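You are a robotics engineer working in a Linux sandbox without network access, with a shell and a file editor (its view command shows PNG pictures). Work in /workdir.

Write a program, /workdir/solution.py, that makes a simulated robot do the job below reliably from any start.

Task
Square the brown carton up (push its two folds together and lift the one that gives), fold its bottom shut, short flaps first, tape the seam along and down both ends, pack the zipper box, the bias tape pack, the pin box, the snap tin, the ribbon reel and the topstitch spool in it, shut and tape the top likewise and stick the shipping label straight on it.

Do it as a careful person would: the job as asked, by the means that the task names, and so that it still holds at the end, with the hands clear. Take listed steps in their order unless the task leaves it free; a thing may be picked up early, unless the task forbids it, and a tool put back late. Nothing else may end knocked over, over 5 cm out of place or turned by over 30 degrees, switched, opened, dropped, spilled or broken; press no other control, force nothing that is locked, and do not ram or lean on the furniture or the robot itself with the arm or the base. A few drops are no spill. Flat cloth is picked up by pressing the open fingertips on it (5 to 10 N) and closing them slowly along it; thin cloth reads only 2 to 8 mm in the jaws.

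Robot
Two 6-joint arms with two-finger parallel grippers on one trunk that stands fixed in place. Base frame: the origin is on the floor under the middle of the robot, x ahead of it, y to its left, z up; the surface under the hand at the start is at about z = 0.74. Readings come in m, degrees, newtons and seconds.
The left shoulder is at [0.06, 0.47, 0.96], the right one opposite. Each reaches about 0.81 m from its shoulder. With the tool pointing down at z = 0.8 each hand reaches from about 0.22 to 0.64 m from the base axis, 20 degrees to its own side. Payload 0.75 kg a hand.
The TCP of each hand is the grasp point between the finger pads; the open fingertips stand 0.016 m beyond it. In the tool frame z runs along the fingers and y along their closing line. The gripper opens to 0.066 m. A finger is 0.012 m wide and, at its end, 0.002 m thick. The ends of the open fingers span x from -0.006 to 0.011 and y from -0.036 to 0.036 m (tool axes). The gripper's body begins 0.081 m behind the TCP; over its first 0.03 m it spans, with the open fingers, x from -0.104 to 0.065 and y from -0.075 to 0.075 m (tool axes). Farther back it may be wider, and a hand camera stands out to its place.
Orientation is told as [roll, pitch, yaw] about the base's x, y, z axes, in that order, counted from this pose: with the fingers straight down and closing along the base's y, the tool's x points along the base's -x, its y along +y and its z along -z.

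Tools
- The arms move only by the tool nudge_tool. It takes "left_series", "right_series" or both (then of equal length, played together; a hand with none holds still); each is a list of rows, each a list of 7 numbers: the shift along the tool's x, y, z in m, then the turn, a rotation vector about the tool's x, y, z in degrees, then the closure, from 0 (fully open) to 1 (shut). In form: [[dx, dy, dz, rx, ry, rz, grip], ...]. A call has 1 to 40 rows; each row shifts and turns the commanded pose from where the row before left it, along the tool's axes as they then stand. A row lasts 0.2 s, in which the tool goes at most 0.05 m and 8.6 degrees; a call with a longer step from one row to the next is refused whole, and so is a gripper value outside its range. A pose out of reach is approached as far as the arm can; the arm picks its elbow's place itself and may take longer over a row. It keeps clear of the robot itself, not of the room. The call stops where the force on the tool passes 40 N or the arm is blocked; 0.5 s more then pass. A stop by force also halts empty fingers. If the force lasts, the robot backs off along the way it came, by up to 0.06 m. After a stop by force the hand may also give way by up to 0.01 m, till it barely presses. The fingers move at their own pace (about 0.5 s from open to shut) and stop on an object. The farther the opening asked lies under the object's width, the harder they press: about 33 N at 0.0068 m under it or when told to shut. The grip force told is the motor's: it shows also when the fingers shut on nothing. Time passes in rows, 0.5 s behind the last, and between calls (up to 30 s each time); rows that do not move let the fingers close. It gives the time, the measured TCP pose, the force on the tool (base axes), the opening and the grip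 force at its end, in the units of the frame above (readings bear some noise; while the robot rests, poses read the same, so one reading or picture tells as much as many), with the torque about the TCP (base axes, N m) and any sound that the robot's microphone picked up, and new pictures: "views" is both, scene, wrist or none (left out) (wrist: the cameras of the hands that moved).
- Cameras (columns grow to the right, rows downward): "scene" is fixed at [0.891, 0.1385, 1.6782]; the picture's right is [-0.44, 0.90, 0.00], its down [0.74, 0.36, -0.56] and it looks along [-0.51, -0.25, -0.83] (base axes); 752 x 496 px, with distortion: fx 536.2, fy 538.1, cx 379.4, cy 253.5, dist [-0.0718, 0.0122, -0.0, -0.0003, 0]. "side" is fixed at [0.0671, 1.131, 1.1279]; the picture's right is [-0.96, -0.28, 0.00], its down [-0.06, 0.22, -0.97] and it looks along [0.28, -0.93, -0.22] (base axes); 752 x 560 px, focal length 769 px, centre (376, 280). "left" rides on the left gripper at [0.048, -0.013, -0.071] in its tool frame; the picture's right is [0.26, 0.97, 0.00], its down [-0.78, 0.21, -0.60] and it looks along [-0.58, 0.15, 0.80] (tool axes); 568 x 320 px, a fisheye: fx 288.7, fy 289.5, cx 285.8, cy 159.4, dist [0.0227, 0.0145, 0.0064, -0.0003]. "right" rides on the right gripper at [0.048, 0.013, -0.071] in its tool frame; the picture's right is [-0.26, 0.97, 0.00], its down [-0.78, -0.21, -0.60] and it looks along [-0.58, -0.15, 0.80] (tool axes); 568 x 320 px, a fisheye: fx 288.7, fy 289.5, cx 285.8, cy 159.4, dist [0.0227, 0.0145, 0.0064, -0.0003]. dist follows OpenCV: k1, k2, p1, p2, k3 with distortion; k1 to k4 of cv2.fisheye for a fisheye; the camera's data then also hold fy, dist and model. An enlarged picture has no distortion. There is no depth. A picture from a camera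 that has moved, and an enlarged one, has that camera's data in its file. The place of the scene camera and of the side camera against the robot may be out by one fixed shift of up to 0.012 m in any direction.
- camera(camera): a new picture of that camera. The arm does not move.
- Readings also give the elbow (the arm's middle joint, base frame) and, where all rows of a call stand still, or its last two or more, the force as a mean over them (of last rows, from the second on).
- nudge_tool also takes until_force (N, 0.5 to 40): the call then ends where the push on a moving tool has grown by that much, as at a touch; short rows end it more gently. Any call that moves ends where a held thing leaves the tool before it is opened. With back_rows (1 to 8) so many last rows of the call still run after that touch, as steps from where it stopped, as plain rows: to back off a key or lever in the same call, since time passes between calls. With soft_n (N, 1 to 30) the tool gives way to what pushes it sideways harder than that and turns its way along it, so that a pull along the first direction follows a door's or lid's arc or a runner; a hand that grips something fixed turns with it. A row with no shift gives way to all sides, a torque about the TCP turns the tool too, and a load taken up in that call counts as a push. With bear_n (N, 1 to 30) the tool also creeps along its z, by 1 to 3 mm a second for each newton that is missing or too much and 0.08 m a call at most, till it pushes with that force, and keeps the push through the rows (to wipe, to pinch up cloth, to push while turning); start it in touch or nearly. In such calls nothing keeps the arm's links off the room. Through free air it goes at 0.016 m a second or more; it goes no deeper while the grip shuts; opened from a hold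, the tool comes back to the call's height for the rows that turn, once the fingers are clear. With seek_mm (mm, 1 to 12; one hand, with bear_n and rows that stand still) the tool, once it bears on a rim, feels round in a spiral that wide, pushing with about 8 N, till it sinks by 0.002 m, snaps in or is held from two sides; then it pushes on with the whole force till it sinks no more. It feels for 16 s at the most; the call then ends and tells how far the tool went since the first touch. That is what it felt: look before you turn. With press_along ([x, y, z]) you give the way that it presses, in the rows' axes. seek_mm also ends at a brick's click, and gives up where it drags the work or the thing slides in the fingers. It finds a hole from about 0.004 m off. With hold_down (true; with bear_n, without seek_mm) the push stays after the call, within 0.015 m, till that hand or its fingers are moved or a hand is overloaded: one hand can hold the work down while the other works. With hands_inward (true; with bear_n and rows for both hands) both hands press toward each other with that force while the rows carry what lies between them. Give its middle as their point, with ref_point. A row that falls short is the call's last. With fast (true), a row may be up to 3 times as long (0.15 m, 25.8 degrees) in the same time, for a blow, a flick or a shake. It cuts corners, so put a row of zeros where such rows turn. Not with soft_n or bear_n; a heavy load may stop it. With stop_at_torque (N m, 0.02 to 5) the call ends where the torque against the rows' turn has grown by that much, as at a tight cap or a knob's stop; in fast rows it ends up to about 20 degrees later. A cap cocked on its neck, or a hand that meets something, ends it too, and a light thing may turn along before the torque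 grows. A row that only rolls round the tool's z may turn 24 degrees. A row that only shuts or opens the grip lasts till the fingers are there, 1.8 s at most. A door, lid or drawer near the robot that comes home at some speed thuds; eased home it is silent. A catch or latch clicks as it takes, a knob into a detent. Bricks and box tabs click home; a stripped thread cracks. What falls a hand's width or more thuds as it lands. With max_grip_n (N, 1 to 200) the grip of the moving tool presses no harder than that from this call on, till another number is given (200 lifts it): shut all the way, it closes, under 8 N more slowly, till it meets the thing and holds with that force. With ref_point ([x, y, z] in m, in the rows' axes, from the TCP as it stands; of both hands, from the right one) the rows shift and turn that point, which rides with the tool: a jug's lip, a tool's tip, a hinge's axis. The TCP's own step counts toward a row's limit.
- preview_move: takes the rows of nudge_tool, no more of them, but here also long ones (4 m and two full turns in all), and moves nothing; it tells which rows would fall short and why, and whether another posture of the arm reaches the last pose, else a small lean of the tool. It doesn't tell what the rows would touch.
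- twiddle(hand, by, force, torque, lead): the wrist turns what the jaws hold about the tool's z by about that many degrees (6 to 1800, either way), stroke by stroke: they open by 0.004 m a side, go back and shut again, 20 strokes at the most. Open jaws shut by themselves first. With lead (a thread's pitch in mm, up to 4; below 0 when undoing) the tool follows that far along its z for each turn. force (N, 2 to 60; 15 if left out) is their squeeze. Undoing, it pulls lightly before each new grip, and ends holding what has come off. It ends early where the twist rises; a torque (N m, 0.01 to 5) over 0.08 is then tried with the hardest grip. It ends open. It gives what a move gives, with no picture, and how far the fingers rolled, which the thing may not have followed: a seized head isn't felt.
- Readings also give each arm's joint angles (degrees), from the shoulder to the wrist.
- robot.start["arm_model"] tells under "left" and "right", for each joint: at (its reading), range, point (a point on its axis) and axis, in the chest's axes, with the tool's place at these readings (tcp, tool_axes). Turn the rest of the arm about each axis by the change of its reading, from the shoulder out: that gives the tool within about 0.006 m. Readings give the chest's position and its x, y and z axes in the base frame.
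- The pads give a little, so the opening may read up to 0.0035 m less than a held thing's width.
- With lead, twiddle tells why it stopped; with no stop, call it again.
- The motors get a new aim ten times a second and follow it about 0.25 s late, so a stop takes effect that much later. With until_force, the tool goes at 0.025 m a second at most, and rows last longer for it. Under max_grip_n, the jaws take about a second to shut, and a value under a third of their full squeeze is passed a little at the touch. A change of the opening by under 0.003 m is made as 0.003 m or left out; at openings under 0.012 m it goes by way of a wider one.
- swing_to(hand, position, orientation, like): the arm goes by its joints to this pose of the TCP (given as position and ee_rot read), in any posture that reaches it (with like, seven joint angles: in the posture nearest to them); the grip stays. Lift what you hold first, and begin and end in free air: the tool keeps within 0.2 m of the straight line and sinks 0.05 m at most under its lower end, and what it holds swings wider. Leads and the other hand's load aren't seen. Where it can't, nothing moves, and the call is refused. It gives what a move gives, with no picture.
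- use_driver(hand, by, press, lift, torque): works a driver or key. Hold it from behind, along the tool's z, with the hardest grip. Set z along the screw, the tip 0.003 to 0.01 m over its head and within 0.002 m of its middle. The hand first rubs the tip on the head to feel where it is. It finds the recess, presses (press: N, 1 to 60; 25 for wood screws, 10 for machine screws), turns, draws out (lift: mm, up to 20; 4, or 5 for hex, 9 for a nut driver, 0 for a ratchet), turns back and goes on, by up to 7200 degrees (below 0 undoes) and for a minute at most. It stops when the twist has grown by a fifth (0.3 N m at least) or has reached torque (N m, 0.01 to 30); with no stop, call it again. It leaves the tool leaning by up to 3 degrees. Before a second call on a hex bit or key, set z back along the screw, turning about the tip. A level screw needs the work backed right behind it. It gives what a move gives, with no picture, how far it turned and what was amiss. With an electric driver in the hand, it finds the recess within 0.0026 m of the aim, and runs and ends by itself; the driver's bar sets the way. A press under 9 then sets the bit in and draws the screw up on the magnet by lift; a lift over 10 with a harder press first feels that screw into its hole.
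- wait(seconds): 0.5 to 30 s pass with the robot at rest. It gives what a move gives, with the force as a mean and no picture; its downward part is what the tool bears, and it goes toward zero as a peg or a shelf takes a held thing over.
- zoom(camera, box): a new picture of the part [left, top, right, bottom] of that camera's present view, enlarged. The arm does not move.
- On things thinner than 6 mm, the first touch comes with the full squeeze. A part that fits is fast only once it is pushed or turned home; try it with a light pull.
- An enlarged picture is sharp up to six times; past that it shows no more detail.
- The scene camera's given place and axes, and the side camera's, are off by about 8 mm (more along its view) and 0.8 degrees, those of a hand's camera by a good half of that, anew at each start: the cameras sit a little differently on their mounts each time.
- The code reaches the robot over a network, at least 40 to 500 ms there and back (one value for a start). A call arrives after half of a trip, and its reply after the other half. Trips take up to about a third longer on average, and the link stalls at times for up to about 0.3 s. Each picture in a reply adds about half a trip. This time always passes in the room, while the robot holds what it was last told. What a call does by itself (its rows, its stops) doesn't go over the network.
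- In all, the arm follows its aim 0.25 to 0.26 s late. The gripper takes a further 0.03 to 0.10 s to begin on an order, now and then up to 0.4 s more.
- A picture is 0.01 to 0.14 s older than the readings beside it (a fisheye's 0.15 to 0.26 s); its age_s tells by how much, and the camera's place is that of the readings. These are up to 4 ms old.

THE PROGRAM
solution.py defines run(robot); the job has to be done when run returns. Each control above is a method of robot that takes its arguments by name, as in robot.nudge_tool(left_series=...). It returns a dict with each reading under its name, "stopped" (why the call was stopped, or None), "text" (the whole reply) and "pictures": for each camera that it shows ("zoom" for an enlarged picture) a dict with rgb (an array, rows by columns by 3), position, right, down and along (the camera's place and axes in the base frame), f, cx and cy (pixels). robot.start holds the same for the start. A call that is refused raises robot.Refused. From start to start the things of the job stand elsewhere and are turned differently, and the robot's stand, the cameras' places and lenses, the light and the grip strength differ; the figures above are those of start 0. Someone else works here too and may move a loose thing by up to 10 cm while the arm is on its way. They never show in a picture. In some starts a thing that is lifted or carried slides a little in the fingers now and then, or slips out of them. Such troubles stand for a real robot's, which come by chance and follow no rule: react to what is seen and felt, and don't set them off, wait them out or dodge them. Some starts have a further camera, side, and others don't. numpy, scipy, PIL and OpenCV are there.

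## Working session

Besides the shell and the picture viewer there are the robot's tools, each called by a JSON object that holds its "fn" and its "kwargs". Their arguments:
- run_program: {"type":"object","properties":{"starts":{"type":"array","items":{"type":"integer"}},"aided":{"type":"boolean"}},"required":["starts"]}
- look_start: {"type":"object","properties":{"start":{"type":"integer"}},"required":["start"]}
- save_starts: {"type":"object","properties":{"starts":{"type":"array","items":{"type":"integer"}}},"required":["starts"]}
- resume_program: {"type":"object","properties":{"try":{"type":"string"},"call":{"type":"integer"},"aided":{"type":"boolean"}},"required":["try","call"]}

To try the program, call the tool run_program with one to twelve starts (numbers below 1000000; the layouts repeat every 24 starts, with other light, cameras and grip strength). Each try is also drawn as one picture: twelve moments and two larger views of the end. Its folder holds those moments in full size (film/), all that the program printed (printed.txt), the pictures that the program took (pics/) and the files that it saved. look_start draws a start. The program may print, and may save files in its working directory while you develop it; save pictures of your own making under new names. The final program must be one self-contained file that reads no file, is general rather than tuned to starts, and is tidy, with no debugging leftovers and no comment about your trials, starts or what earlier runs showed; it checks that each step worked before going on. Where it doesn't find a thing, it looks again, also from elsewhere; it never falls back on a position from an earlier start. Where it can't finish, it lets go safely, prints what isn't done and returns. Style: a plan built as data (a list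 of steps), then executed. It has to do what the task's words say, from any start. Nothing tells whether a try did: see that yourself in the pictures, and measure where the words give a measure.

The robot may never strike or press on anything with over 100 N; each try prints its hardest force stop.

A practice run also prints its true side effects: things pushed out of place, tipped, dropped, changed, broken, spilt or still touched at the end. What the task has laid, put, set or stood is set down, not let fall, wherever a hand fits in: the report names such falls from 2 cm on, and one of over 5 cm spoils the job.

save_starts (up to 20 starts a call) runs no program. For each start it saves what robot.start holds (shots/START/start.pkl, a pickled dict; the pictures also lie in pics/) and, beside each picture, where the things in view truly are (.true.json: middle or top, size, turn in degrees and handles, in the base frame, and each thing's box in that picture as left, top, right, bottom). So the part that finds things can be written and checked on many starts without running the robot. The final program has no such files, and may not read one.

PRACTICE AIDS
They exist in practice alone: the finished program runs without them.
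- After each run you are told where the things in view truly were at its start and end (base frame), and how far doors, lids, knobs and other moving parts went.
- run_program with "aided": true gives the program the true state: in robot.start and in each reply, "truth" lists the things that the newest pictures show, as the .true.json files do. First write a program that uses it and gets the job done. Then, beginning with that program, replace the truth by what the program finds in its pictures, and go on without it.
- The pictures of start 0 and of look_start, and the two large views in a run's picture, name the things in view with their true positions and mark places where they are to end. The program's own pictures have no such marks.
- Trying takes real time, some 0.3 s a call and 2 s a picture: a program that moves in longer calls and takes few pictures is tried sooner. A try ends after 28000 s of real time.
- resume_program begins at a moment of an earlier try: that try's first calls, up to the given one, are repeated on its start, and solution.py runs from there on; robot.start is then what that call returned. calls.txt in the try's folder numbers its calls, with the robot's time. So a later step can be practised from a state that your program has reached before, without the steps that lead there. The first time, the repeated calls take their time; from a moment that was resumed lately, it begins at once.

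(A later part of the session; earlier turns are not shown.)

View /tmp/m.png

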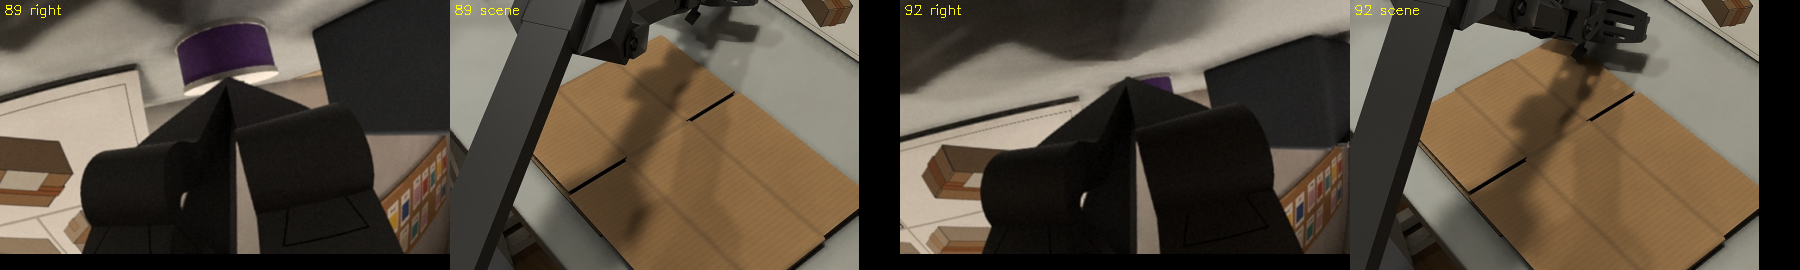

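```bash
cd /workdir; ls; ls dev; wc -l dev/core.py dev/sight.py dev/eyes.py dev/job.py; cat dev/build.py; cat dev/loader.py
```

```text
dev
pics
runs
shots
solution.py
start0
L
__pycache__
build.py
core.py
data.py
dbg.py
dry.py
dryall.sh
ed.py
eyes.py
geom.py
harness.py
job.py
job_v1.py
lib.py
loader.py
mont.py
pk.py
replay.py
servo_fit.py
sight.py
st
t_cal.py
t_dims.py
t_finger.py
t_finger2.py
t_flap.py
t_poses.py
t_reg.py
t_reg2.py
t_roller.py
t_run.py
t_survey.py
t_tilt.py
viz.py
vt.py
x_crease.py
x_flip.py
x_gun.py
x_gunback.py
x_long.py
x_pack.py
x_short.py
x_tape.py
x_tipup.py
x_yaw.py
   307 dev/core.py
   353 dev/sight.py
   247 dev/eyes.py
  1078 dev/job.py
  1985 total
"""python3 dev/build.py [bundle]: writes solution.py"""
import re,sys,ast
D='/workdir/dev/'
rd=lambda n:open(D+n+'.py').read()
if sys.argv[1:]==['bundle']:
    names=['core','sight','eyes','job','lib','geom','dbg','harness']
    out='import sys,types\nSRC=%r\n'%{n:rd(n).replace("sys.path.insert(0,'/workdir/dev')","pass") for n in names}
    out+='''for n,s in SRC.items():
    m=sys.modules[n]=types.ModuleType(n); exec(compile(s,n+'.py','exec'),m.__dict__)
from harness import *
def run(robot): drive(robot,PLAN)
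'''
    open('/workdir/solution.py','w').write(out); sys.exit()
HEAD='''"""Sets up a flat carton, tapes its bottom, packs six items, tapes its top and labels it.

The plan at the end of this file is a list of stages; `Job` carries them out, `Eyes` finds things with the hands'
cameras, and `Rig` moves the soft arms."""

import contextlib
import re

import cv2
import numpy as np
from scipy.linalg import block_diag
from scipy.spatial.transform import Rotation

'''
parts=[]
for n in ('core','sight','eyes','job'):
    s=rd(n); s=s[s.index('# ------'):]
    s=re.sub(r'(?m)^ *self\.eyes\.(peek|note)\(.*\)\n','',s)
    s=re.sub(r'(?m)^ *self\.last = fit\n','',s)
    s=re.sub(r'(?m)^ *self\.sure = sureness\n','',s)
    s=s.replace('self.sure','sureness').replace('self.short','short')
    parts.append(s.strip('\n'))
s=HEAD+'\n\n\n'.join(parts)+'\n'
ast.parse(s)
open(sys.argv[1] if sys.argv[1:] else '/workdir/solution.py','w').write(s)
print(len(s.split('\n')),'lines; longest',max(map(len,s.split('\n'))))
import sys
sys.path.insert(0,'/workdir/dev')
from harness import *
def run(robot): drive(robot,PLAN)
```

```bash
cd /workdir; cat dev/job.py | sed -n 1,520p
```

```text
import contextlib
import itertools

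from eyes import *

# ---------------------------------------------------------------- the things of the job

TIP, SHUT_BLADE, OPEN_BLADE = vec(0, 0, 0.016), vec(0, -0.002, 0.016), vec(0, -0.0355, 0.016)
HALF_LENGTH, HALF_WIDTH, FLAP = 0.122, 0.087, 0.083
FLAT_EDGE, LEFT_FOLD, RIGHT_FOLD = 0.1355, -0.12, 0.29
BOTTOM_UP, UPRIGHT = 0.185, 0.101

SIZES = {'zipper box': (0.095, 0.044, 0.028), 'bias tape pack': (0.08, 0.05, 0.022),
         'pin box': (0.072, 0.046, 0.024), 'snap tin': (0.054, 0.054, 0.03),
         'ribbon reel': (0.052, 0.052, 0.028), 'topstitch spool': (0.039, 0.039, 0.056)}
ITEM_GRIP, FULL_GRIP = 12, 200

# Where each item stands in the carton, clear of the short flaps' swing; the hand's lean there; how far off its middle
# it is held; and how far it is slid toward the robot at the end, pushing its neighbour along.
SLOTS = {'pin box': (vec(0.033, -0.029, 0.007), 5, 0.023, 0), 'snap tin': (vec(0.028, 0.022, 0.007), 14, 0, 0.02),
         'ribbon reel': (vec(-0.025, 0.051, 0.007), 22, 0, 0), 'bias tape pack': (vec(-0.028, -0.026, 0.007), 5, 0.02, 0),
         'zipper box': (vec(-0.014, -0.029, 0.031), 6, 0.018, 0), 'topstitch spool': (vec(-0.013, 0.053, 0.035), 18, 0, 0)}

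GUN_GRIP, GUN_ROLLER, GUN_NOSE = vec(-0.05, -0.017, -0.005), vec(0.141, -0.05, 0), vec(0.153, -0.05, -0.029)
GUN_HUB = vec(0.0365, 0.0095, 0.029)
GUN_PARTS = [((0.0365, 0.0095, -0.029), (0.106, 0.106, 0.058)), ((-0.085, -0.017, -0.029), (0.14, 0.024, 0.047))]
GUN_TO_TOOL = np.diag([1.0, -1.0, -1.0])
GUN_UPRIGHT = rot(Z * -90) @ rot(Y * 90)
GUN_BEARING, GUN_REACH, GUN_ASIDE, HANDLE_WIDTH = -8.0, 0.47, -0.63, 0.022

FEEDER_MIDDLE, FEEDER_SIZE = vec(0.014, 0, -0.075), (0.144, 0.12, 0.076)


def at(place, R, point, grip=None):
    """The waypoint that brings a point of the tool to a place."""
    return place - R @ point, R, grip


def closure(width):
    return float(np.clip(1 - width / OPENING, 0, 1))


def hand_points(opening):
    """Points of the fingers and the gripper's body that come nearest to things beside the work."""
    fingers = [(x, side * (opening / 2 + 0.003 + min(0.035, 0.47 * back)), 0.016 - back)
               for back in (0, 0.015, 0.03, 0.05, 0.075) for side in (1, -1)
               for x in (max(-0.03, -0.006 - 0.4 * back), min(0.03, 0.011 + 0.4 * back))]
    cube = [(0.066, y, z) for y in (-0.026, 0, 0.026) for z in (-0.062, -0.09)]
    rail = [(x, y, -0.081) for x in (-0.03, 0.03) for y in (-0.075, -0.04, 0, 0.04, 0.075)]
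    return np.array(fingers + cube + rail + [(-0.11, y, -0.098) for y in (-0.024, 0.024)])


BENCH = Frame((0.435, -0.15, TABLE), -47.0)
HAND_OVER = Frame((0.335, 0.069, TABLE), 43.0)
LEFT_ASIDE, RIGHT_ASIDE = (vec(0.34, 0.28, 0.98), attitude(-30, 0)), (vec(0.33, -0.33, 1.02), attitude(25, 10))
OVERLOOKS = (((0.4, 0.15), (0.42, -0.2), 10), ((0.57, 0.17), (0.57, -0.15), 10), ((0.42, 0.5), (0.47, -0.55), 10),
             ((0.52, 0.33), (0.5, -0.42), -15), ((0.36, 0.02), (0.36, -0.35), 40), ((0.6, 0.0), (0.36, -0.62), 20))
SPARE_SPOTS = [vec(x, y, TABLE) for x in (0.36, 0.39, 0.42, 0.45) for y in np.arange(0.24, 0.73, 0.02)]
NEAR, FAR, LONG, SHORT = 0, 2, (0, 2), (1, 3)
TRIES = 4


class Job:
    def __init__(self, rig, eyes):
        self.rig, self.eyes = rig, eyes
        self.left, self.right = rig.left, rig.right
        self.attempt, self.items, self.spare_spots = 0, {}, []
        self.flat, self.shear = None, 2.0
        self.label = self.gun = self.gun_home = None
        self.carton, self.rim, self.flaps = BENCH, None, np.zeros(4)
        self.roller, self.track, self.aside, self.droop = GUN_TO_TOOL.T @ (GUN_ROLLER - GUN_GRIP), 0.0, 0.0, 0.0

    def flap_point(self, across, side, angle, radius, along=0.0, off=0.0):
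        """A point on a flap that is folded inward by an angle, `off` beyond its middle plane."""
        half, rim = (HALF_WIDTH, self.rim) if across else (HALF_LENGTH, self.rim - 0.004)
        out = side * (half - radius * sind(angle) - off * cosd(angle))
        height = rim + 0.002 + radius * cosd(angle) - off * sind(angle)
        return self.carton(along, out, height) if across else self.carton(out, along, height)

    def feeder_clearance(self, points):
        return Frame(self.label(*FEEDER_MIDDLE), self.label.yaw).clearance(FEEDER_SIZE, points)

    # ------------------------------------------------------------ looking

    def view(self, **views):
        """Points the hands' cameras, each given as (target, heading, elevation, distance), past the open fingers."""
        poses = {}
        for side, (target, heading, elevation, distance) in views.items():
            for step in range(8):
                down = elevation - 3 * step
                ray = rot(Z * heading) @ vec(cosd(down), 0, -sind(down))
                poses[side] = at(target - ray * (distance + 0.015 * step), attitude(heading, 68 - down),
                                 vec(0.048, 0, -0.071), 0)
                if self.rig.arms[side].reaches(*poses[side][:2]):
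                    break
        self.rig.swing(**poses)

    def overlooks(self):
        """Looks over both tables, from one place after another."""
        self.rise()
        for left, right, heading in OVERLOOKS:
            self.view(left=(vec(*left, TABLE), -heading, 66, 0.42), right=(vec(*right, TABLE), heading, 66, 0.42))
            yield self.eyes.take(*SIDES)

    def survey(self):
        pictures, places = [], {}
        for count, pair in enumerate(self.overlooks(), 1):
            pictures += pair
            if count == 3:
                self.flat, self.shear = self.eyes.flat(pictures, None, (2,))
            if count >= 3 and len(places := self.eyes.layout(pictures)) == len(SHAPES):
                break
        else:
            raise Setback('not found: ' + ', '.join(name for name in SHAPES if name not in places))
        self.gun, self.label, self.items = places.pop('tape gun'), places.pop('label'), places
        self.gun_home = self.gun
        self.spare_spots = [spot for spot in SPARE_SPOTS if self.eyes.is_bare(pictures, spot, 0.05)]
        self.look_at_flat()

    def find(self, name):
        """Looks for an item that is not where it was; tells whether it is on a table."""
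        for pictures in self.overlooks():
            if place := self.eyes.thing(pictures, name):
                self.items[name] = place
                return not (self.rim and beyond(self.carton.local(place.origin), 0, HALF_LENGTH, HALF_WIDTH) < 0)
        return False

    def rise(self):
        """Lifts hands that are low straight up, as far as they reach."""
        for side, arm in self.rig.arms.items():
            heights = [z for z in np.arange(1.0, arm.p[2], -0.02) if arm.reaches(vec(*arm.p[:2], z), arm.R)]
            if heights:
                self.rig.move(**{side: (vec(*arm.p[:2], heights[0]),)}, speed=0.15)

    def look_at_flat(self):
        middle = self.flat(0.085, 0, 0.02)
        self.view(left=(self.flat(0, 0, 0.02), -50, 48, 0.4), right=(middle, 25, 62, 0.4))
        self.flat, self.shear = self.eyes.flat(self.eyes.take(*SIDES), self.flat, (2, 18, 35, 55, 77))

    def see_carton(self, sides=SIDES, loose=range(4)):
        """Updates the standing carton from where the hands are; `loose` names the flaps that may have moved."""
        pictures = self.eyes.take(*sides)
        self.carton, self.shear, self.flaps = self.eyes.carton(pictures, self.carton, Z * (self.rim - 0.0495), 0, self.flaps,
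                                                               90 * (self.rim == UPRIGHT), loose)
        return pictures

    def look_at_carton(self, loose=range(4)):
        middle = self.carton(0, 0, self.rim / 2 + 0.03)
        self.view(left=(middle, -78, 44, 0.41), right=(middle, 45, 58, 0.39))
        return self.see_carton(SIDES, loose)

    def look_at_tool(self, side, name, place, *view):
        """The gun's or the label's place, from close by; if it has moved, it is looked for around its old place."""
        for x, y in ((0, 0), (0.08, 0.08), (-0.05, 0.12), (0.06, -0.1), (-0.1, 0)):
            target = Frame(place.origin + vec(x, y, 0), 0)
            for _ in range(3):
                self.view(**{side: (target.origin, *view)})
                found = self.eyes.thing(self.eyes.take(side), name, place)
                if not found or (name == 'label' and found.gap(self.carton) < 0.12):
                    break
                if found.gap(target) < 0.04:
                    return found
                place = target = found
        raise Setback(f'the {name} is nowhere to be seen')

    # ------------------------------------------------------------ items

    @staticmethod
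    def grasp_height(name):
        height = SIZES[name][2]
        return min(height, 0.85 * height + 0.003)

    def best_grasp(self, side, name):
        """The heading, lean, sideways lean and opening that reach an item with the most room; None if none does."""
        arm, item, (length, width, _) = self.rig.arms[side], self.items[name], SIZES[name]
        place = item(0, 0, self.grasp_height(name))
        bearing = arm.bearing(place)
        turns = range(-80, 81, 10) if length == width else [wrap(item.yaw - bearing, 180)]
        options = sorted((0.15 * lean + 0.4 * abs(roll) + 0.02 * abs(turn) + 300 * (0.022 - spare), turn, lean, roll, spare)
                         for turn in turns for lean in range(0, 46, 5) for roll in (0, 5, -5, 10, -10)
                         for spare in (0.022, 0.013))
        best, best_score = None, -np.inf
        for cost, turn, lean, roll, spare in options:
            if 12 - cost < best_score:
                break
            R = attitude(bearing + turn, lean) @ rot(X * roll)
            if arm.slack(place, R) < 0.004 or arm.slack(place + Z * 0.12 - R[:, 2] * 0.02, R) < 0:
                continue
            hand = place + hand_points(min(OPENING, width + spare)) @ R.T
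            points = np.vstack([hand, hand + Z * 0.035 - R[:, 2] * 0.01])
            room = min([0.012, self.feeder_clearance(points)] +
                       [other.clearance(SIZES[key], points) for key, other in self.items.items() if key != name])
            score = 1000 * (room + 2 * min(room, 0)) - cost
            if score > best_score:
                best, best_score = (bearing + turn, lean, roll, width + spare), score
        return best

    def holds(self, side, width):
        return -0.008 < self.rig.arms[side].width - width < 0.006

    def grasp_for(self, side, name, lean):
        """How to take an item: with a lean given, as it lies on the hand-over spot."""
        item, (length, width, _) = self.items[name], SIZES[name]
        turn = (length != width) * wrap(item.yaw - HAND_OVER.yaw, 180)
        if lean is None and (grasp := self.best_grasp(side, name)):
            return grasp
        if lean is not None and item.gap(HAND_OVER) < 0.025 and abs(turn) < 20:
            return HAND_OVER.yaw + turn, lean, 0, OPENING
        raise Setback(f'the {name} is out of reach')

    def still_there(self, side, name, within):
        """Looks at an item from where the hand is; tells whether it lies where it was seen before."""
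        before, seen = self.items[name], self.eyes.thing(self.eyes.take(side), name, self.items[name])
        self.items[name] = seen or before
        return seen and seen.gap(before) < within

    def try_pick(self, side, name, lean, offset):
        """Looks at an item from close by and grips it. Returns the tool's axes against the item's, or None."""
        def gripping(lift=0.0):
            item = self.items[name]
            frame = Frame(item.origin, heading + (length != width) * wrap(item.yaw - heading, 180))
            R = frame.R @ held
            return frame(offset, 0, self.grasp_height(name) + lift) - R[:, 2] * 0.25 * min(lift, 0.08), R

        arm, (length, width, _) = self.rig.arms[side], SIZES[name]
        heading, tilt, _, _ = self.grasp_for(side, name, lean)
        self.view(**{side: (self.items[name](0, 0, SIZES[name][2]), heading, 64 - tilt / 2, 0.21)})
        if (seen := self.still_there(side, name, 0.025)) is None and not self.find(name):
            raise Setback(f'the {name} is nowhere to be seen')
        if not seen:
            return None
        heading, tilt, roll, opening = self.grasp_for(side, name, lean)
        held = attitude(0, tilt) @ rot(X * roll)
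        self.rig.move(**{side: [gripping(0.07), gripping(0.032)]}, speed=0.15, rest=1)
        if self.still_there(side, name, 0.012):
            self.rig.move(**{side: [(*gripping(0.028), closure(opening)), gripping()]}, speed=0.08)
            self.rig.move(**{side: (None, None, 1)}, rest=4, free=(), max_grip_n=ITEM_GRIP)
            self.eyes.note(f'shut {arm.width:.4f}')
            for lift, speed in ((0.02, 0.06), (0.1, 0.15)):
                if self.holds(side, width):
                    self.rig.move(**{side: gripping(lift)}, speed=speed, free=())
            if self.holds(side, width):
                return held
            self.eyes.note(f'missed {arm.width:.4f}')
            self.rig.move(**{side: (None, None, closure(opening))}, rest=2, free=())
        self.rig.move(**{side: (vec(*arm.goal[0][:2], TABLE + 0.13),)})
        return None

    def pick(self, side, name, lean=None, offset=0.0):
        """Takes an item from the table; with a lean given, from the hand-over spot."""
        for _ in range(6):
            held = self.try_pick(side, name, lean, offset)
            if held is not None:
                return held
        raise Setback(f'the {name} could not be picked up')

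    def put(self, side, way_in, R):
        """Sets a held item down at the end of a way, and leaves by it. Tells whether it was still held."""
        arm, way = self.rig.arms[side], [(place, R) for place in way_in]
        self.rig.move(**{side: way[:-2]}, speed=0.15)
        if arm.width > 0.012:
            self.rig.move(**{side: [way[-2], (way_in[-1] - Z * 0.002, R)]}, speed=0.06, free=())
        held = arm.width > 0.012
        self.eyes.note(f'put {arm.width:.4f} lag {(arm.p - arm.goal[0])[2]:.4f}')
        self.rig.move(**{side: (None, None, closure(arm.width + 0.009) if held else 1)}, rest=3, free=())
        self.rig.move(**{side: [(way_in[-1] + Z * 0.03, R)] + way[-3::-1]}, speed=0.12)
        return held

    def shift(self, side, name, spot):
        """Moves an item to another spot of the table."""
        held, arm = self.pick(side, name), self.rig.arms[side]
        length, width, _ = SIZES[name]
        place = spot(0, 0, self.grasp_height(name))
        heading = arm.bearing(place) if length == width and held[0, 2] > sind(18) else spot.yaw
        R = rot(Z * heading) @ held
        self.rig.swing(**{side: (place + Z * 0.11, R)})
        if not self.put(side, [place + Z * 0.11, place + Z * 0.035, place + Z * 0.01, place], R):
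            self.find(name)
            raise Setback(f'the {name} slipped from the fingers')
        self.items[name] = Frame(spot.origin, heading)

    def in_the_way(self, name):
        item, (length, width, _) = self.items[name], SIZES[name]
        extent = (length * abs(sind(item.yaw)) + width * abs(cosd(item.yaw)) if length != width else width) / 2
        return item.origin[1] - extent < (0.18 if item.origin[0] < 0.4 else 0.14)

    def draw_near(self, side, top, grip, distance):
        """Presses the fingertips on the top of something far off and draws it toward the shoulder. Returns that shift."""
        arm = self.rig.arms[side]
        inward = rot(Z * arm.bearing(top)) @ -X
        for nearer, lean in itertools.product(np.arange(0, 0.03, 0.002), range(15, 58, 3)):
            point, R = top + inward * nearer, attitude(arm.bearing(top), lean)
            if arm.reaches(*at(point, R, TIP)[:2]):
                break
        self.rig.swing(**{side: at(point + Z * 0.08 + inward * 0.04, R, TIP, grip)})
        height = self.touch(side, lambda z: at(point + Z * z, R, TIP), TIP, 0.008, point[2])
        self.eyes.peek(f'touched {height:.3f} lean {lean} at {point.round(3)}', side)
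        self.rig.move(**{side: [at(point + Z * (height - 0.018) + inward * way, R, TIP) for way in (0, distance)]},
                      speed=0.04, free=())
        self.eyes.peek('drawn', side)
        self.rig.move(**{side: at(point + Z * 0.08 + inward * distance, R, TIP)}, speed=0.1)
        return inward * distance

    def fetch(self, name):
        """Draws an item that neither hand can grip toward the nearer arm."""
        side = min(SIDES, key=lambda key: np.linalg.norm(self.items[name].origin - self.rig.arms[key].shoulder))
        for _ in range(2):
            top = self.items[name](0, 0, SIZES[name][2])
            self.view(**{side: (top, self.rig.arms[side].bearing(top), 42, 0.24)})
            self.still_there(side, name, 0)
        item = self.items[name]
        self.items[name] = Frame(item.origin + self.draw_near(side, item(0, 0, SIZES[name][2]), 1, 0.06), item.yaw)

    def bring(self, name, spot):
        """The left hand takes an item to a spot; the right one passes on what the left cannot reach."""
        if not any(self.best_grasp(side, name) for side in SIDES):
            self.rig.move(left=LEFT_ASIDE, right=RIGHT_ASIDE)
            self.fetch(name)
        if self.best_grasp('left', name) is None:
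            self.rig.move(left=LEFT_ASIDE)
            self.shift('right', name, HAND_OVER)
        self.rig.move(right=RIGHT_ASIDE)
        self.shift('left', name, spot)

    def spare_spot(self):
        """The bare spot that has most room around it, up to a hand's width; of those, the nearest."""
        def merit(spot):
            room = min(np.linalg.norm(item.origin - spot) for item in self.items.values())
            return min(room, self.feeder_clearance(spot[None] + Z * 0.03), 0.13) - 0.1 * spot[1] - 0.05 * spot[0]

        if not self.spare_spots:
            raise Setback('there is no room to set things aside')
        return Frame(max(self.spare_spots, key=merit), 0)

    def clear_table(self):
        """Sets aside the items that lie where the carton is worked on."""
        while names := list(filter(self.in_the_way, self.items)):
            name = min(names, key=lambda key: (self.best_grasp('left', key) is None, HAND_OVER.gap(self.items[key])))
            self.bring(name, self.spare_spot())

    def pack(self, name):
        slot, lean, offset, slide = SLOTS[name]
        self.bring(name, HAND_OVER)
        self.rig.move(left=LEFT_ASIDE)
        height = self.grasp_height(name)
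        over = (HAND_OVER.origin + vec(-0.015, -0.03, 0.225 + height), attitude(HAND_OVER.yaw, max(lean, 20)))
        self.rig.move(right=over)
        self.pick('right', name, max(lean, 13), offset)
        self.rig.move(right=over, free=())
        place = slot + vec(0, offset, height)
        way_in = [self.carton(0, place[1], 0.225 + height), self.carton(*place + vec(0, slide, 0.048)),
                  self.carton(*place + vec(0, slide, 0.004)), self.carton(*place)]
        self.put('right', way_in, attitude(self.carton.yaw + 90, lean))
        self.view(right=(self.carton(0, 0, 0.04), HAND_OVER.yaw, 68, 0.3))
        pictures = self.see_carton(['right'], ())
        inside = self.eyes.thing(pictures, name, Frame(self.carton(*slot), self.carton.yaw + 90))
        if not (inside and inside.gap(self.carton) < 0.1) and self.find(name):
            raise Setback(f'the {name} is not in the carton')
        del self.items[name]

    # ------------------------------------------------------------ the flat carton

    @staticmethod
    def on_ledge(flat, y, z):
        R = flat.R @ attitude(np.interp(flat.origin[1], (-0.19, -0.11), (68, 80)), 40, 90)
        return at(flat(-0.02, y - FLAT_EDGE, z), R, SHUT_BLADE, 1)

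    @staticmethod
    def scooping(flat, angle, radius, z):
        place = flat(0.12 + radius * cosd(angle), -0.03, z + radius * sind(angle))
        return at(place, flat.R @ attitude(180, 45, 90), OPEN_BLADE, 0)

    def room_at(self, flat):
        """The least room that the hands and the opening carton have with the carton lying there."""
        reach = min(self.left.slack(*self.on_ledge(flat, 0.019, -0.006)[:2]),
                    self.right.slack(*self.scooping(flat, 145, 0.157, 0)[:2]))
        outline = flat.local(np.array([self.label(x, y, 0) for x in np.linspace(-0.058, 0.086, 13) for y in (-0.06, 0.06)]))
        wall = (LEFT_FOLD - outline[:, 0]) * sind(42) - outline[:, 2] * cosd(42)
        feeder = np.maximum(wall, outline[:, 1] - FLAT_EDGE).min()
        place, R, _ = self.scooping(flat, 0, 0.185, 0)
        points = np.vstack([place + hand_points(OPENING) @ R.T,
                            [flat(RIGHT_FOLD, y, 0.01) for y in np.linspace(-FLAT_EDGE, FLAT_EDGE, 20)]])
        gun = min(Frame(self.gun(*middle), self.gun.yaw).clearance(size, points) for middle, size in GUN_PARTS)
        far = max(flat(x, FLAT_EDGE, 0)[0] for x in (LEFT_FOLD, RIGHT_FOLD))
        place, R, _ = self.on_ledge(flat, -0.017, 0)
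        return min(reach + 0.004, feeder, gun, flat(0, -FLAT_EDGE, 0)[0] - 0.33, (place - HAND * R[:, 2])[0] - 0.245, 0.67 - far,
                   -0.04 - flat.origin[1], (flat.yaw + 118) / 400, (-80 - flat.yaw) / 400)

    def pressing(self, flat, x, grip, lift=0.0, facing=None):
        """The right fingertips on a point of the flat carton's middle line, or over it.

        The hand points away from its shoulder when the carton lies at `facing`, and turns with the carton."""
        facing, place = facing or flat, flat(x, 0, 0.011 if grip == 0 else 0.008)
        reach = np.linalg.norm((place - self.right.shoulder)[:2])
        R = attitude(self.right.bearing(facing(x, 0, 0)) + flat.yaw - facing.yaw, np.interp(reach, (0.45, 0.72), (10, 35)))
        return at(place + Z * (lift or -np.interp(reach, (0.35, 0.6), (0.004, 0.012))), R, TIP, grip)

    def drag(self, x, end, grip):
        """Carries a point of the flat carton to where it is on `end`."""
        def on_way(share, lift=0.0):
            return self.pressing(self.flat.toward(end, share), x, grip, lift, self.flat.toward(end, 0.5))

        self.rig.move(right=[on_way(0, 0.08), on_way(0, 0.02)])
        self.rig.move(right=[on_way(share) for share in np.linspace(0, 1, 5)], speed=0.05, rest=1, free=())
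        self.rig.move(right=on_way(1, 0.06), speed=0.08)
        self.flat = end

    def line_up(self):
        """Slides the flat carton to where both hands can work on it: turned by an end, shifted by its middle."""
        places = [Frame((x, y, TABLE), yaw) for x in (0.46, 0.475, 0.49, 0.505) for y in np.arange(-0.23, -0.04, 0.01)
                  for yaw in (-90, -97, -104, -111)]
        goal = max(places, key=lambda place: min(self.room_at(place), 0.025) - 0.02 * place.gap(self.flat)
                   - 0.00003 * abs(place.yaw - self.flat.yaw))
        for count in range(10):
            self.look_at_flat()
            flat = self.flat
            if self.room_at(flat) > min(self.room_at(goal) - 0.008, 0.006) - 0.001 * count or self.shear > 8:
                return
            yaw = flat.yaw + np.clip(goal.yaw - flat.yaw, -20, 20)
            if abs(yaw - flat.yaw) < 3:
                self.drag(0.085, Frame(goal.origin, flat.yaw), 0)
            else:
                ends = {x: Frame(flat(pivot, 0, 0) - rot(Z * yaw) @ X * pivot, yaw) for x, pivot in ((-0.095, 0.2), (0.22, 0))}
                x = min(ends, key=lambda key: goal.gap(ends[key]))
                self.drag(x, ends[x], 1)
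        raise Setback('the flat carton does not slide to its place')

    def touch(self, side, pose, point, firmness, level=TABLE):
        """Lowers a fingertip step by step until a surface holds it back. Returns the height at which it reads there."""
        arm, step = self.rig.arms[side], min(0.003, 0.7 * firmness)
        self.rig.move(**{side: pose(0.025)})
        for z in np.arange(0.007, -0.02, -step):
            self.rig.move(**{side: pose(z)}, speed=0.025, free=(), until_force=40)
            height = (arm.p + arm.R @ point)[2] - level
            if self.rig.reply['stopped']:
                return z + 2 * step
            if height - z > firmness:
                break
        return height

    def push_folds(self):
        def pushing(gap, z):
            return {'left': at(self.flat(LEFT_FOLD - gap, -0.035, z), attitude(-75, 38), TIP, 1),
                    'right': at(self.flat(RIGHT_FOLD + gap, -0.035, z + 0.005), self.flat.R @ attitude(180, 5, 90), TIP, 1)}

        self.rig.swing(**pushing(0.02, 0.12))
        self.rig.move(**pushing(0.02, 0.02))
        self.rig.move(**together([pushing(0.02, 0.001), pushing(-0.006, 0.001)]), speed=0.025, until_force=30, free=())
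        self.rig.move(**together([pushing(0.02, 0.006), pushing(0.02, 0.1)]), speed=0.08)

    def hold_ledge(self, height):
        """The left fingertips slip over the edge of the lower long flap at this height, and press it on the table.

        Returns how much higher than that flap they came down; None if they hold it."""
        def rest_height():
            return (self.left.p + self.left.R @ SHUT_BLADE)[2] - TABLE - floor

        rig, flat, steadied = self.rig, self.flat, self.shear < 10
        rig.swing(left=self.on_ledge(flat, -0.017, 0.1), right=self.pressing(flat, 0.11, 1, 0.2 - 0.12 * steadied))
        if steadied:
            rig.move(right=self.pressing(flat, 0.11, 1, 0.02))
            rig.move(right=self.pressing(flat, 0.11, 1), speed=0.05, free=())
        floor = self.touch('left', lambda z: self.on_ledge(flat, -0.017, z), SHUT_BLADE, 0.007)
        before = self.on_ledge(flat, -0.017, floor + height)
        rig.move(left=before, speed=0.04)
        rig.settle(left=before[:2], within=0.0012)
        rig.move(left=[self.on_ledge(flat, y, floor + z) for y, z in ((0.01, height), (0.012, 0), (0.011, -0.0055))],
                 speed=0.03, free=())
        miss = rest_height() - 0.004
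        self.eyes.peek(f'floor {floor:.4f} height {height:.4f} landed {rest_height():.4f}')
        rig.move(right=self.pressing(flat, 0.11, 1, 0.2 - 0.11 * steadied), speed=0.12)
        if abs(miss) > 0.003:
            self.leave_ledge(flat)
            return miss
        rig.move(left=self.on_ledge(flat, 0.013, floor - 0.018), speed=0.03, free=())
        return None

    def leave_ledge(self, flat):
        height = (self.left.p + self.left.R @ SHUT_BLADE)[2] - TABLE
        self.rig.move(left=[self.on_ledge(flat, y, height + z) for y, z in ((0.012, 0.004), (-0.025, 0.012))], speed=0.05)
        self.rig.move(left=self.on_ledge(flat, -0.04, 0.16))

    def lift_fold(self):
        """Lifts the right fold and swings it far over, so that the tube springs back to nearly square."""
        def arc(*angles):
            return [self.scooping(flat, angle, np.interp(angle, (0, 40), (0.156, 0.15)), level) for angle in angles]

        rig, flat, held_at = self.rig, self.flat, self.left.p[2]
        angle = max(0, self.shear - 10)
        rig.swing(right=self.scooping(flat, angle, 0.192, 0.1))
        level = 0 if angle else self.touch('right', lambda z: self.scooping(flat, 0, 0.192, z), OPEN_BLADE, 0.003)
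        for level in (level + 0.0005, level + 0.002):
            rig.move(right=[self.scooping(flat, angle, 0.192, level)] + arc(angle), speed=0.025, free=(), until_force=40)
            if not rig.reply['stopped']:
                break
        for top, speed in ((angle + 14, 0.05), (angle + 40, 0.1), (126, 0.12)):
            rig.move(right=arc(*np.arange(top, angle, -7)[::-1]), speed=speed, free=())
            self.eyes.peek(f'lifted {top} left {self.left.p[2] - held_at:.4f}')
            angle = top
            if not -0.0015 < self.left.p[2] - held_at < 0.006 or self.left.force[2] < 5:
                break
        else:
            rig.move(right=arc(134, 142), speed=0.025, free=(), until_force=27)
            self.eyes.peek(f'lifted all {rig.reply["stopped"]}')
        lowest = angle / 4
        rig.move(right=arc(*np.linspace(angle, lowest, 9)), speed=0.12)
        rig.move(right=[self.scooping(flat, lowest, 0.2, 0.005), self.scooping(flat, 35, 0.21, 0.14)], speed=0.15)
        self.leave_ledge(flat)

    def square_up(self):
        self.line_up()
        if self.shear < 8:
            self.push_folds()
        height = 0.005
        for _ in range(8):
            self.line_up()
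            if self.shear > 66:
                return
            if miss := self.hold_ledge(height + 0.003 * (self.shear > 10)):
                height = np.clip(height - 0.002 * np.sign(miss), 0, 0.009)
```

```bash
cd /workdir; cat dev/job.py | sed -n 520,800p
```

```text
                height = np.clip(height - 0.002 * np.sign(miss), 0, 0.009)
            else:
                self.lift_fold()
        raise Setback('the carton is not squared up')

    def pinch(self, *sides):
        """Shuts the jaws on a flap."""
        self.rig.move(**{side: (None, None, 1) for side in sides}, rest=4, free=(), max_grip_n=FULL_GRIP)
        self.eyes.peek('pinched')
        if not all(0.001 < self.rig.arms[side].width < 0.007 for side in sides):
            raise Setback('the jaws missed a flap')

    def stand_up(self):
        """Pinches both short bottom flaps of the lying tube and stands it on the bench, bottom up.

        One flap is bent in between the long ones before letting go, to keep the tube square."""
        def holding(place, tilt, grip, radius=0.055, lift=0.0, steeper=0, fold=5):
            middle = place(0, 0, lift + FLAT_EDGE * sind(tilt) + 0.089 * cosd(tilt))
            B, share, poses = place.R @ rot(X * -tilt), tilt / 90, {}
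            for side, end, bend, spin in (('left', -1, 20 * share, 0), ('right', 1, -fold * share, min(0, 24 * share - 8))):
                F = rot(Z * end * bend)
                poses[side] = (middle + B @ (vec(end * HALF_LENGTH, -0.05, 0.01) - F @ Y * radius),
                               B @ F @ attitude(90, 77 + 6 * share - steeper, spin), grip)
            return poses

        rig = self.rig
        self.look_at_flat()
        start = Frame(self.flat(0.099 * cosd(self.shear) / sind(self.shear), 0, 0), self.flat.yaw)
        rig.swing(**holding(start, 25, 0, 0.14, 0.03))
        rig.move(**holding(start, 0, 0, 0.112, 0.01, steeper=7))
        rig.move(**holding(start, 0, 0), speed=0.08)
        self.pinch(*SIDES)
        path = [holding(Frame(start.toward(BENCH, share).origin, start.toward(BENCH, share ** 2).yaw), 90 * share, 1,
                        lift=0.015) for share in np.linspace(0, 1, 12)]
        rig.move(**together(path), speed=0.1, spin=25, free=())
        rig.move(**holding(BENCH, 90, 1, lift=-0.003), speed=0.04, rest=2, free=())
        rig.move(right=[holding(BENCH, 90, 1, fold=fold)['right'] for fold in (15, 30, 45, 45, 30, 20)], speed=0.1, spin=25,
                 free=())
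        rig.move(**holding(BENCH, 90, 0.4, fold=20), rest=3)
        rig.move(**holding(BENCH, 90, 0.4, 0.115, steeper=-8, fold=20), speed=0.1)
        self.carton, self.rim, self.flaps = BENCH, BOTTOM_UP, vec(0, 18, 0, -5)

    @staticmethod
    def rolled(place, roll, point, R, grip, lift=0.0):
        """A pose that is fixed to the carton, given from its middle when bottom up, as the carton is rolled over."""
        B = place.R @ rot(X * roll)
        middle = place(0, 0, lift + 0.0945 * abs(cosd(roll)) + 0.089 * abs(sind(roll)))
        return middle + B @ point, B @ R, grip

    def on_foot(self, place, roll, x, grip, lift=0.0):
        """The left jaws across the end of a long top flap, on which the carton stands while it is bottom up."""
        return self.rolled(place, roll, vec(x, 0.09, -0.0495), attitude(0, 60), grip, lift)

    def pinch_foot(self):
        """One left finger pushes the short top flap in, against the right hand; then the jaws shut on the long one."""
        def backing(gap, lift=0.0):
            return at(start(HALF_LENGTH + 0.004 + gap, 0.06, 0.088 + lift), start.R @ attitude(152, 45, 90), TIP, 1)

        rig, start = self.rig, self.carton
        rig.swing(['left'], left=self.on_foot(start, 0, -0.21, 0.25, 0.17), right=backing(0.05, 0.17))
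        rig.move(left=self.on_foot(start, 0, -0.17, 0.25, 0.02), right=backing(0.03))
        rig.move(left=self.on_foot(start, 0, -0.15, 0.25), right=backing(-0.004), speed=0.06, free=('left',))
        rig.move(left=self.on_foot(start, 0, -0.098, 0.25), right=backing(-0.012), speed=0.04, free=())
        self.pinch('left')
        rig.move(right=[backing(0.04), backing(0.06, 0.17), (vec(0.45, -0.42, 1.05), attitude(40, 30))])

    def brace_feet(self):
        """Bends a short top flap in between the long ones, so that these cannot give way under the carton.

        If a long one was in its way, the carton is first pressed on that flap and drawn off it."""
        if self.attempt:
            self.look_at_carton()
            self.slide_carton(Frame(self.carton(0, 0.022, -0.014), self.carton.yaw))
            self.look_at_carton()
        self.pinch_foot()
        self.rig.move(left=self.on_foot(self.carton, 0, -0.104, 1), speed=0.04, free=())
        self.rig.move(left=(None, None, 0.6), rest=2, free=())
        self.rig.move(left=self.on_foot(self.carton, 0, -0.17, 0.6), speed=0.06)
        self.rig.move(left=self.on_foot(self.carton, 0, -0.21, 0.6, 0.2))
        self.look_at_carton()

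    # ------------------------------------------------------------ flaps

    def fold_short_flaps(self):
        def poses(angle, lift=0.0):
            lean = np.interp(angle, (0, 90, 120), (38, 28, 18))
            aside = np.interp(angle, (0, 70), (20, 3))
            R = {'left': self.carton.R @ attitude(0, lean, -90),
                 'right': self.carton.R @ rot(Y * (lean - 12)) @ attitude(90, aside)}
            return {side: at(self.flap_point(False, end, angle, 0.055) + Z * lift, R[side], TIP, 1)
                    for side, end in (('left', -1), ('right', 1))}

        self.look_at_carton()
        self.rig.swing(**poses(-40, 0.08))
        self.rig.move(**poses(-40))
        self.rig.move(**together([poses(angle) for angle in (-10, 20, 45, 70, 90, 115)]), speed=0.1, free=())
        self.rig.move(**together([poses(angle) for angle in (90, 65, 40)] + [poses(20, 0.06)]), speed=0.12)
        self.flaps[list(SHORT)] = 57
        self.look_at_carton()
        if self.flaps[list(SHORT)].min() < 40:
            raise Setback('a short flap did not fold')

    def crease(self, end, narrowest):
        """Squeezes a short flap toward the inside of its wall."""
        def jaws(inside, height, width):
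            place = self.carton(end * (0.12 - inside + width / 2), 0.012, self.rim + height)
            return at(place, self.carton.R @ attitude(90, 12), TIP, closure(width))

        self.rig.move(right=[jaws(0.045, 0.11, OPENING), jaws(0.045, 0.06, OPENING)])
        self.rig.move(right=jaws(0.045, -0.035, OPENING), speed=0.08, free=())
        closing = [jaws(width / 2 + 0.001, -0.035, width) for width in np.linspace(0.05, narrowest, 4)]
        self.rig.move(right=closing, speed=0.02, rest=3, free=(), max_grip_n=FULL_GRIP)
        self.eyes.peek('shut')
        self.rig.move(right=jaws(0.04, -0.035, OPENING), rest=2, free=())
        self.rig.move(right=jaws(0.04, 0.11, OPENING), speed=0.12)

    def crease_short_flaps(self):
        """Creases the short flaps until they stay down by themselves."""
        for narrowest in (0.018, 0.012, 0.008, 0.008):
            if self.flaps[list(SHORT)].min() < 85:
                self.rig.move(left=(vec(0.3, 0.24, 1.05), attitude(-50, 25)))
                for flap, end in zip(SHORT, (1, -1)):
                    if self.flaps[flap] < 85:
                        self.crease(end, narrowest)
                        self.flaps[flap] = 90
                self.look_at_carton()
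        if self.flaps[list(SHORT)].min() < 80:
            raise Setback('the short flaps do not stay down')

    def on_seam(self, height):
        """The left hand's open fingertips on both long flaps."""
        return at(self.carton(-0.04, 0, self.rim + height), self.carton.R @ attitude(-13, 40), TIP, 0)

    def on_far_flap(self, angle, lead=0.004, lift=0.0):
        R = self.carton.R @ rot(X * np.interp(angle, (-40, 20), (-25, 0))) @ attitude(-13, 40)
        return at(self.flap_point(True, 1, angle, 0.065, -0.03, lead) + Z * lift, R, TIP, 1)

    def on_near_flap(self, angle, lead=0.004, lift=0.0):
        R = self.carton.R @ attitude(105, np.interp(angle, (-30, 90), (32, 45)), 90)
        return at(self.flap_point(True, -1, angle, 0.062, 0.035, lead) + Z * lift, R, TIP, 1)

    def fold_stiff_flaps(self):
        """The right hand holds the near long flap while the left folds the far one; then the right folds its own."""
        def hold(y, height, grip):
            return self.astride(self.carton, y, height, grip)

        def outside(angle, gap, lift=0.0):
            edge = self.flap_point(True, 1, angle, FLAP, -0.03)
            return at(edge + self.carton.R @ vec(0, gap - 0.002, lift - 0.022), far(angle)[1], TIP, 1)

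        rig, far, near = self.rig, self.on_far_flap, self.on_near_flap
        spread = max(0, -self.flaps[list(LONG)].mean()) * (self.flaps[list(LONG)].mean() < -6)
        reach = HALF_WIDTH + FLAP * sind(spread)
        depth = FLAP * cosd(spread) - 0.008
        rig.swing(left=outside(-spread, 0.025, 0.07), right=hold(0.012 - reach, 0.125, 0))
        rig.move(left=outside(-spread, 0.025), right=hold(0.012 - reach, depth, 0), speed=0.1)
        if spread:
            rig.move(left=[outside(-spread * share, -0.008 * (share < 1)) for share in (1, 0.6, 0.3, 0)],
                     right=[hold(0.033 - HALF_WIDTH - FLAP * sind(spread * share) + 0.008 * (share < 1),
                                 depth + (0.062 - depth) * (1 - share), 0) for share in (1, 0.6, 0.3, 0)],
                     speed=0.06, free=())
        rig.move(right=[hold(0.02 * bool(spread) - HALF_WIDTH, 0.06, 0.5), hold(-HALF_WIDTH, 0.058, 0.8)], speed=0.04, free=())
        self.pinch('right')
        start, path = self.carton, []
        for share in (0.25, 0.5, 0.75, 1):
            self.carton = start.toward(BENCH, share)
            path.append({'left': outside(0, 0.012), 'right': hold(-HALF_WIDTH, 0.058, 1)})
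        rig.move(**together(path), speed=0.06, spin=20, free=())
        rig.move(left=[far(angle) for angle in (0, 20, 40, 60, 75, 90)] + [far(90, 0.024)], speed=0.1, free=())
        rig.move(right=hold(-HALF_WIDTH, 0.058, 0.3), rest=2, free=())
        rig.move(right=hold(-HALF_WIDTH - 0.01, 0.125, 0.3))
        rig.swing(right=near(-50, -0.03, 0.085))
        rig.move(right=near(-50, -0.03, 0.02))
        rig.move(right=[near(angle) for angle in (-30, 0, 20, 40, 60, 75, 90)] + [near(90, 0.016)], speed=0.1, free=())

    def fold_long_flaps(self):
        """Folds the long flaps, at once if they were folded before; the left hand then holds both down."""
        rig, far, near = self.rig, self.on_far_flap, self.on_near_flap
        if self.attempt:
            self.look_at_carton()
        if self.flaps[NEAR] < 20:
            self.fold_stiff_flaps()
        else:
            rig.swing(left=far(20, 0, 0.06), right=near(20, 0, 0.06))
            rig.move(left=[far(angle) for angle in (20, 45, 70, 90)] + [far(90, 0.012)],
                     right=[near(angle) for angle in (20, 45, 70, 90)] + [near(90, 0.016)], speed=0.08, free=())
        self.flaps[:] = 90
        self.eyes.peek('both held')
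        self.see_carton(SIDES, LONG)
        rig.move(left=[far(90, -0.004), self.on_seam(0.009)], speed=0.05, rest=2, free=())
        rig.move(left=self.on_seam(-0.02), speed=0.05, free=())
        rig.move(right=[near(angle, -0.004) for angle in (70, 40, 0)])
        self.view(right=(self.carton(0, 0, self.rim / 2 + 0.03), 55, 45, 0.36))
        self.see_carton(SIDES, LONG)
        if self.flaps.min() < 78:
            raise Setback('the long flaps are not down')

    # ------------------------------------------------------------ turning the carton over

    def lay_on_side(self):
        rig = self.rig
        self.look_at_carton(())
        self.pinch_foot()
        rig.move(left=[self.on_foot(self.carton.toward(BENCH, share), 90 * share, -0.11, 1,
                                    0.004 * min(1, 8 * share, 8 - 8 * share)) for share in np.linspace(0, 1, 13)[1:]],
                 speed=0.1, spin=25, rest=2, free=())
        rig.move(left=(None, None, 0.6), rest=2, free=())
        rig.move(left=self.on_foot(BENCH, 90, -0.17, 0.6), speed=0.08)
        rig.move(left=(self.left.p + vec(-0.04, 0.1, 0.06),))

    def set_upright(self):
        """The left hand rolls the carton on its bottom by the free edge of the upper long flap."""
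        def holding(place, roll, back, grip, lift=0.0):
            return self.rolled(place, roll, vec(-0.07 - back, HALF_WIDTH, -0.075 - back), rot(X * 180) @ attitude(0, 45),
                               grip, lift)

        rig = self.rig
        self.view(left=(BENCH(0, -0.02, 0.12), -62, 42, 0.41), right=(BENCH(0, -0.02, 0.12), 45, 50, 0.39))
        start = self.eyes.carton(self.eyes.take(*SIDES), BENCH, vec(0, -0.044, 0.089), 90, self.flaps, 0, ())[0]
        rig.swing(left=holding(start, 90, 0.09, 0.4, 0.04))
        rig.move(left=holding(start, 90, 0.04, 0.4))
        rig.move(left=holding(start, 90, 0, 0.4), speed=0.08)
        self.pinch('left')
        rig.move(left=[holding(start.toward(BENCH, min(1, 3 * share)), 90 + 90 * share ** 1.5, 0, 1, 0.004 * (share < 1))
                       for share in np.linspace(0, 1, 12)[1:]], speed=0.1, spin=25, rest=2, free=())
        rig.move(left=(None, None, 0.6), rest=2, free=())
        rig.move(left=holding(BENCH, 180, 0.06, 0.6), speed=0.08)
        self.carton, self.rim, self.flaps = BENCH, UPRIGHT, vec(0, 0, 0, 10)

    def astride(self, place, y, height, grip):
        """The right hand from above, its jaws across the near long flap."""
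        return place(0.02, y, self.rim + height), place.R @ attitude(90, 0, 90), grip

    def slide_carton(self, end):
        """Takes the open carton to a place by its near long flap."""
        rig, start = self.rig, self.carton
        rig.swing(right=self.astride(start, -HALF_WIDTH, 0.125, 0.2))
        rig.move(right=self.astride(start, -HALF_WIDTH, 0.058, 0.2), speed=0.1)
        self.pinch('right')
        pressed = Frame((*start.origin[:2], end.origin[2]), start.yaw)
        rig.move(right=[self.astride(pressed.toward(end, share), -HALF_WIDTH, 0.058, 1) for share in (0, 0.5, 1)],
                 speed=0.06, spin=20, rest=1, free=())
        self.carton = Frame((*end.origin[:2], TABLE), end.yaw)
        rig.move(right=self.astride(self.carton, -HALF_WIDTH, 0.058, 0.4), rest=2, free=())
        rig.move(right=self.astride(self.carton, -HALF_WIDTH, 0.125, 0.4))

    def centre_carton(self):
        for _ in range(3):
            self.look_at_carton()
            if self.carton.gap(BENCH) < 0.012 and abs(self.carton.yaw - BENCH.yaw) < 3:
                return
            self.slide_carton(BENCH)
        raise Setback('the carton does not slide to its place')

    def spread_long_flaps(self):
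        """Bends the long flaps outward, so that the hand fits into the carton."""
        def hooks(share, off, lift=0.0):
            return {side: at(self.flap_point(True, wall, start - (90 + start) * share, 0.06, -0.01 * wall, off) + Z * lift,
                             self.carton.R @ R, TIP, 1)
                    for side, wall, start, R in (('left', 1, self.flaps[FAR], attitude(-5, 41)),
                                                 ('right', -1, self.flaps[NEAR], attitude(90, 10, 90)))}

        self.rig.swing(**hooks(0, 0.018, 0.06))
        self.rig.move(**hooks(0, 0.018), speed=0.08)
        self.rig.move(**together([hooks(share, -0.004) for share in np.linspace(0, 1, 6)]), speed=0.08, free=())
        self.rig.move(**together([hooks(share, 0.01) for share in (0.8, 0.55, 0.3)] + [hooks(0.2, 0.01, 0.07)]), speed=0.1)
        self.flaps[list(LONG)] = -46
        self.look_at_carton()
        self.rig.move(left=LEFT_ASIDE)
        if self.flaps[list(LONG)].max() > -35:
            raise Setback('the long flaps do not stay open')

    # ------------------------------------------------------------ tape

    def gun_path(self, gun):
        """From lying in a place to standing on its nose: turned toward the arm, then rolled up."""
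        def nose_down(place, G):
            return vec(place[0], place[1], TABLE + (G @ (GUN_GRIP - GUN_NOSE))[2]), G @ GUN_TO_TOOL

        start, end = gun(*GUN_GRIP), self.right.shoulder + rot(Z * GUN_BEARING) @ X * GUN_REACH
        turn = 180 + GUN_BEARING - gun.yaw
```

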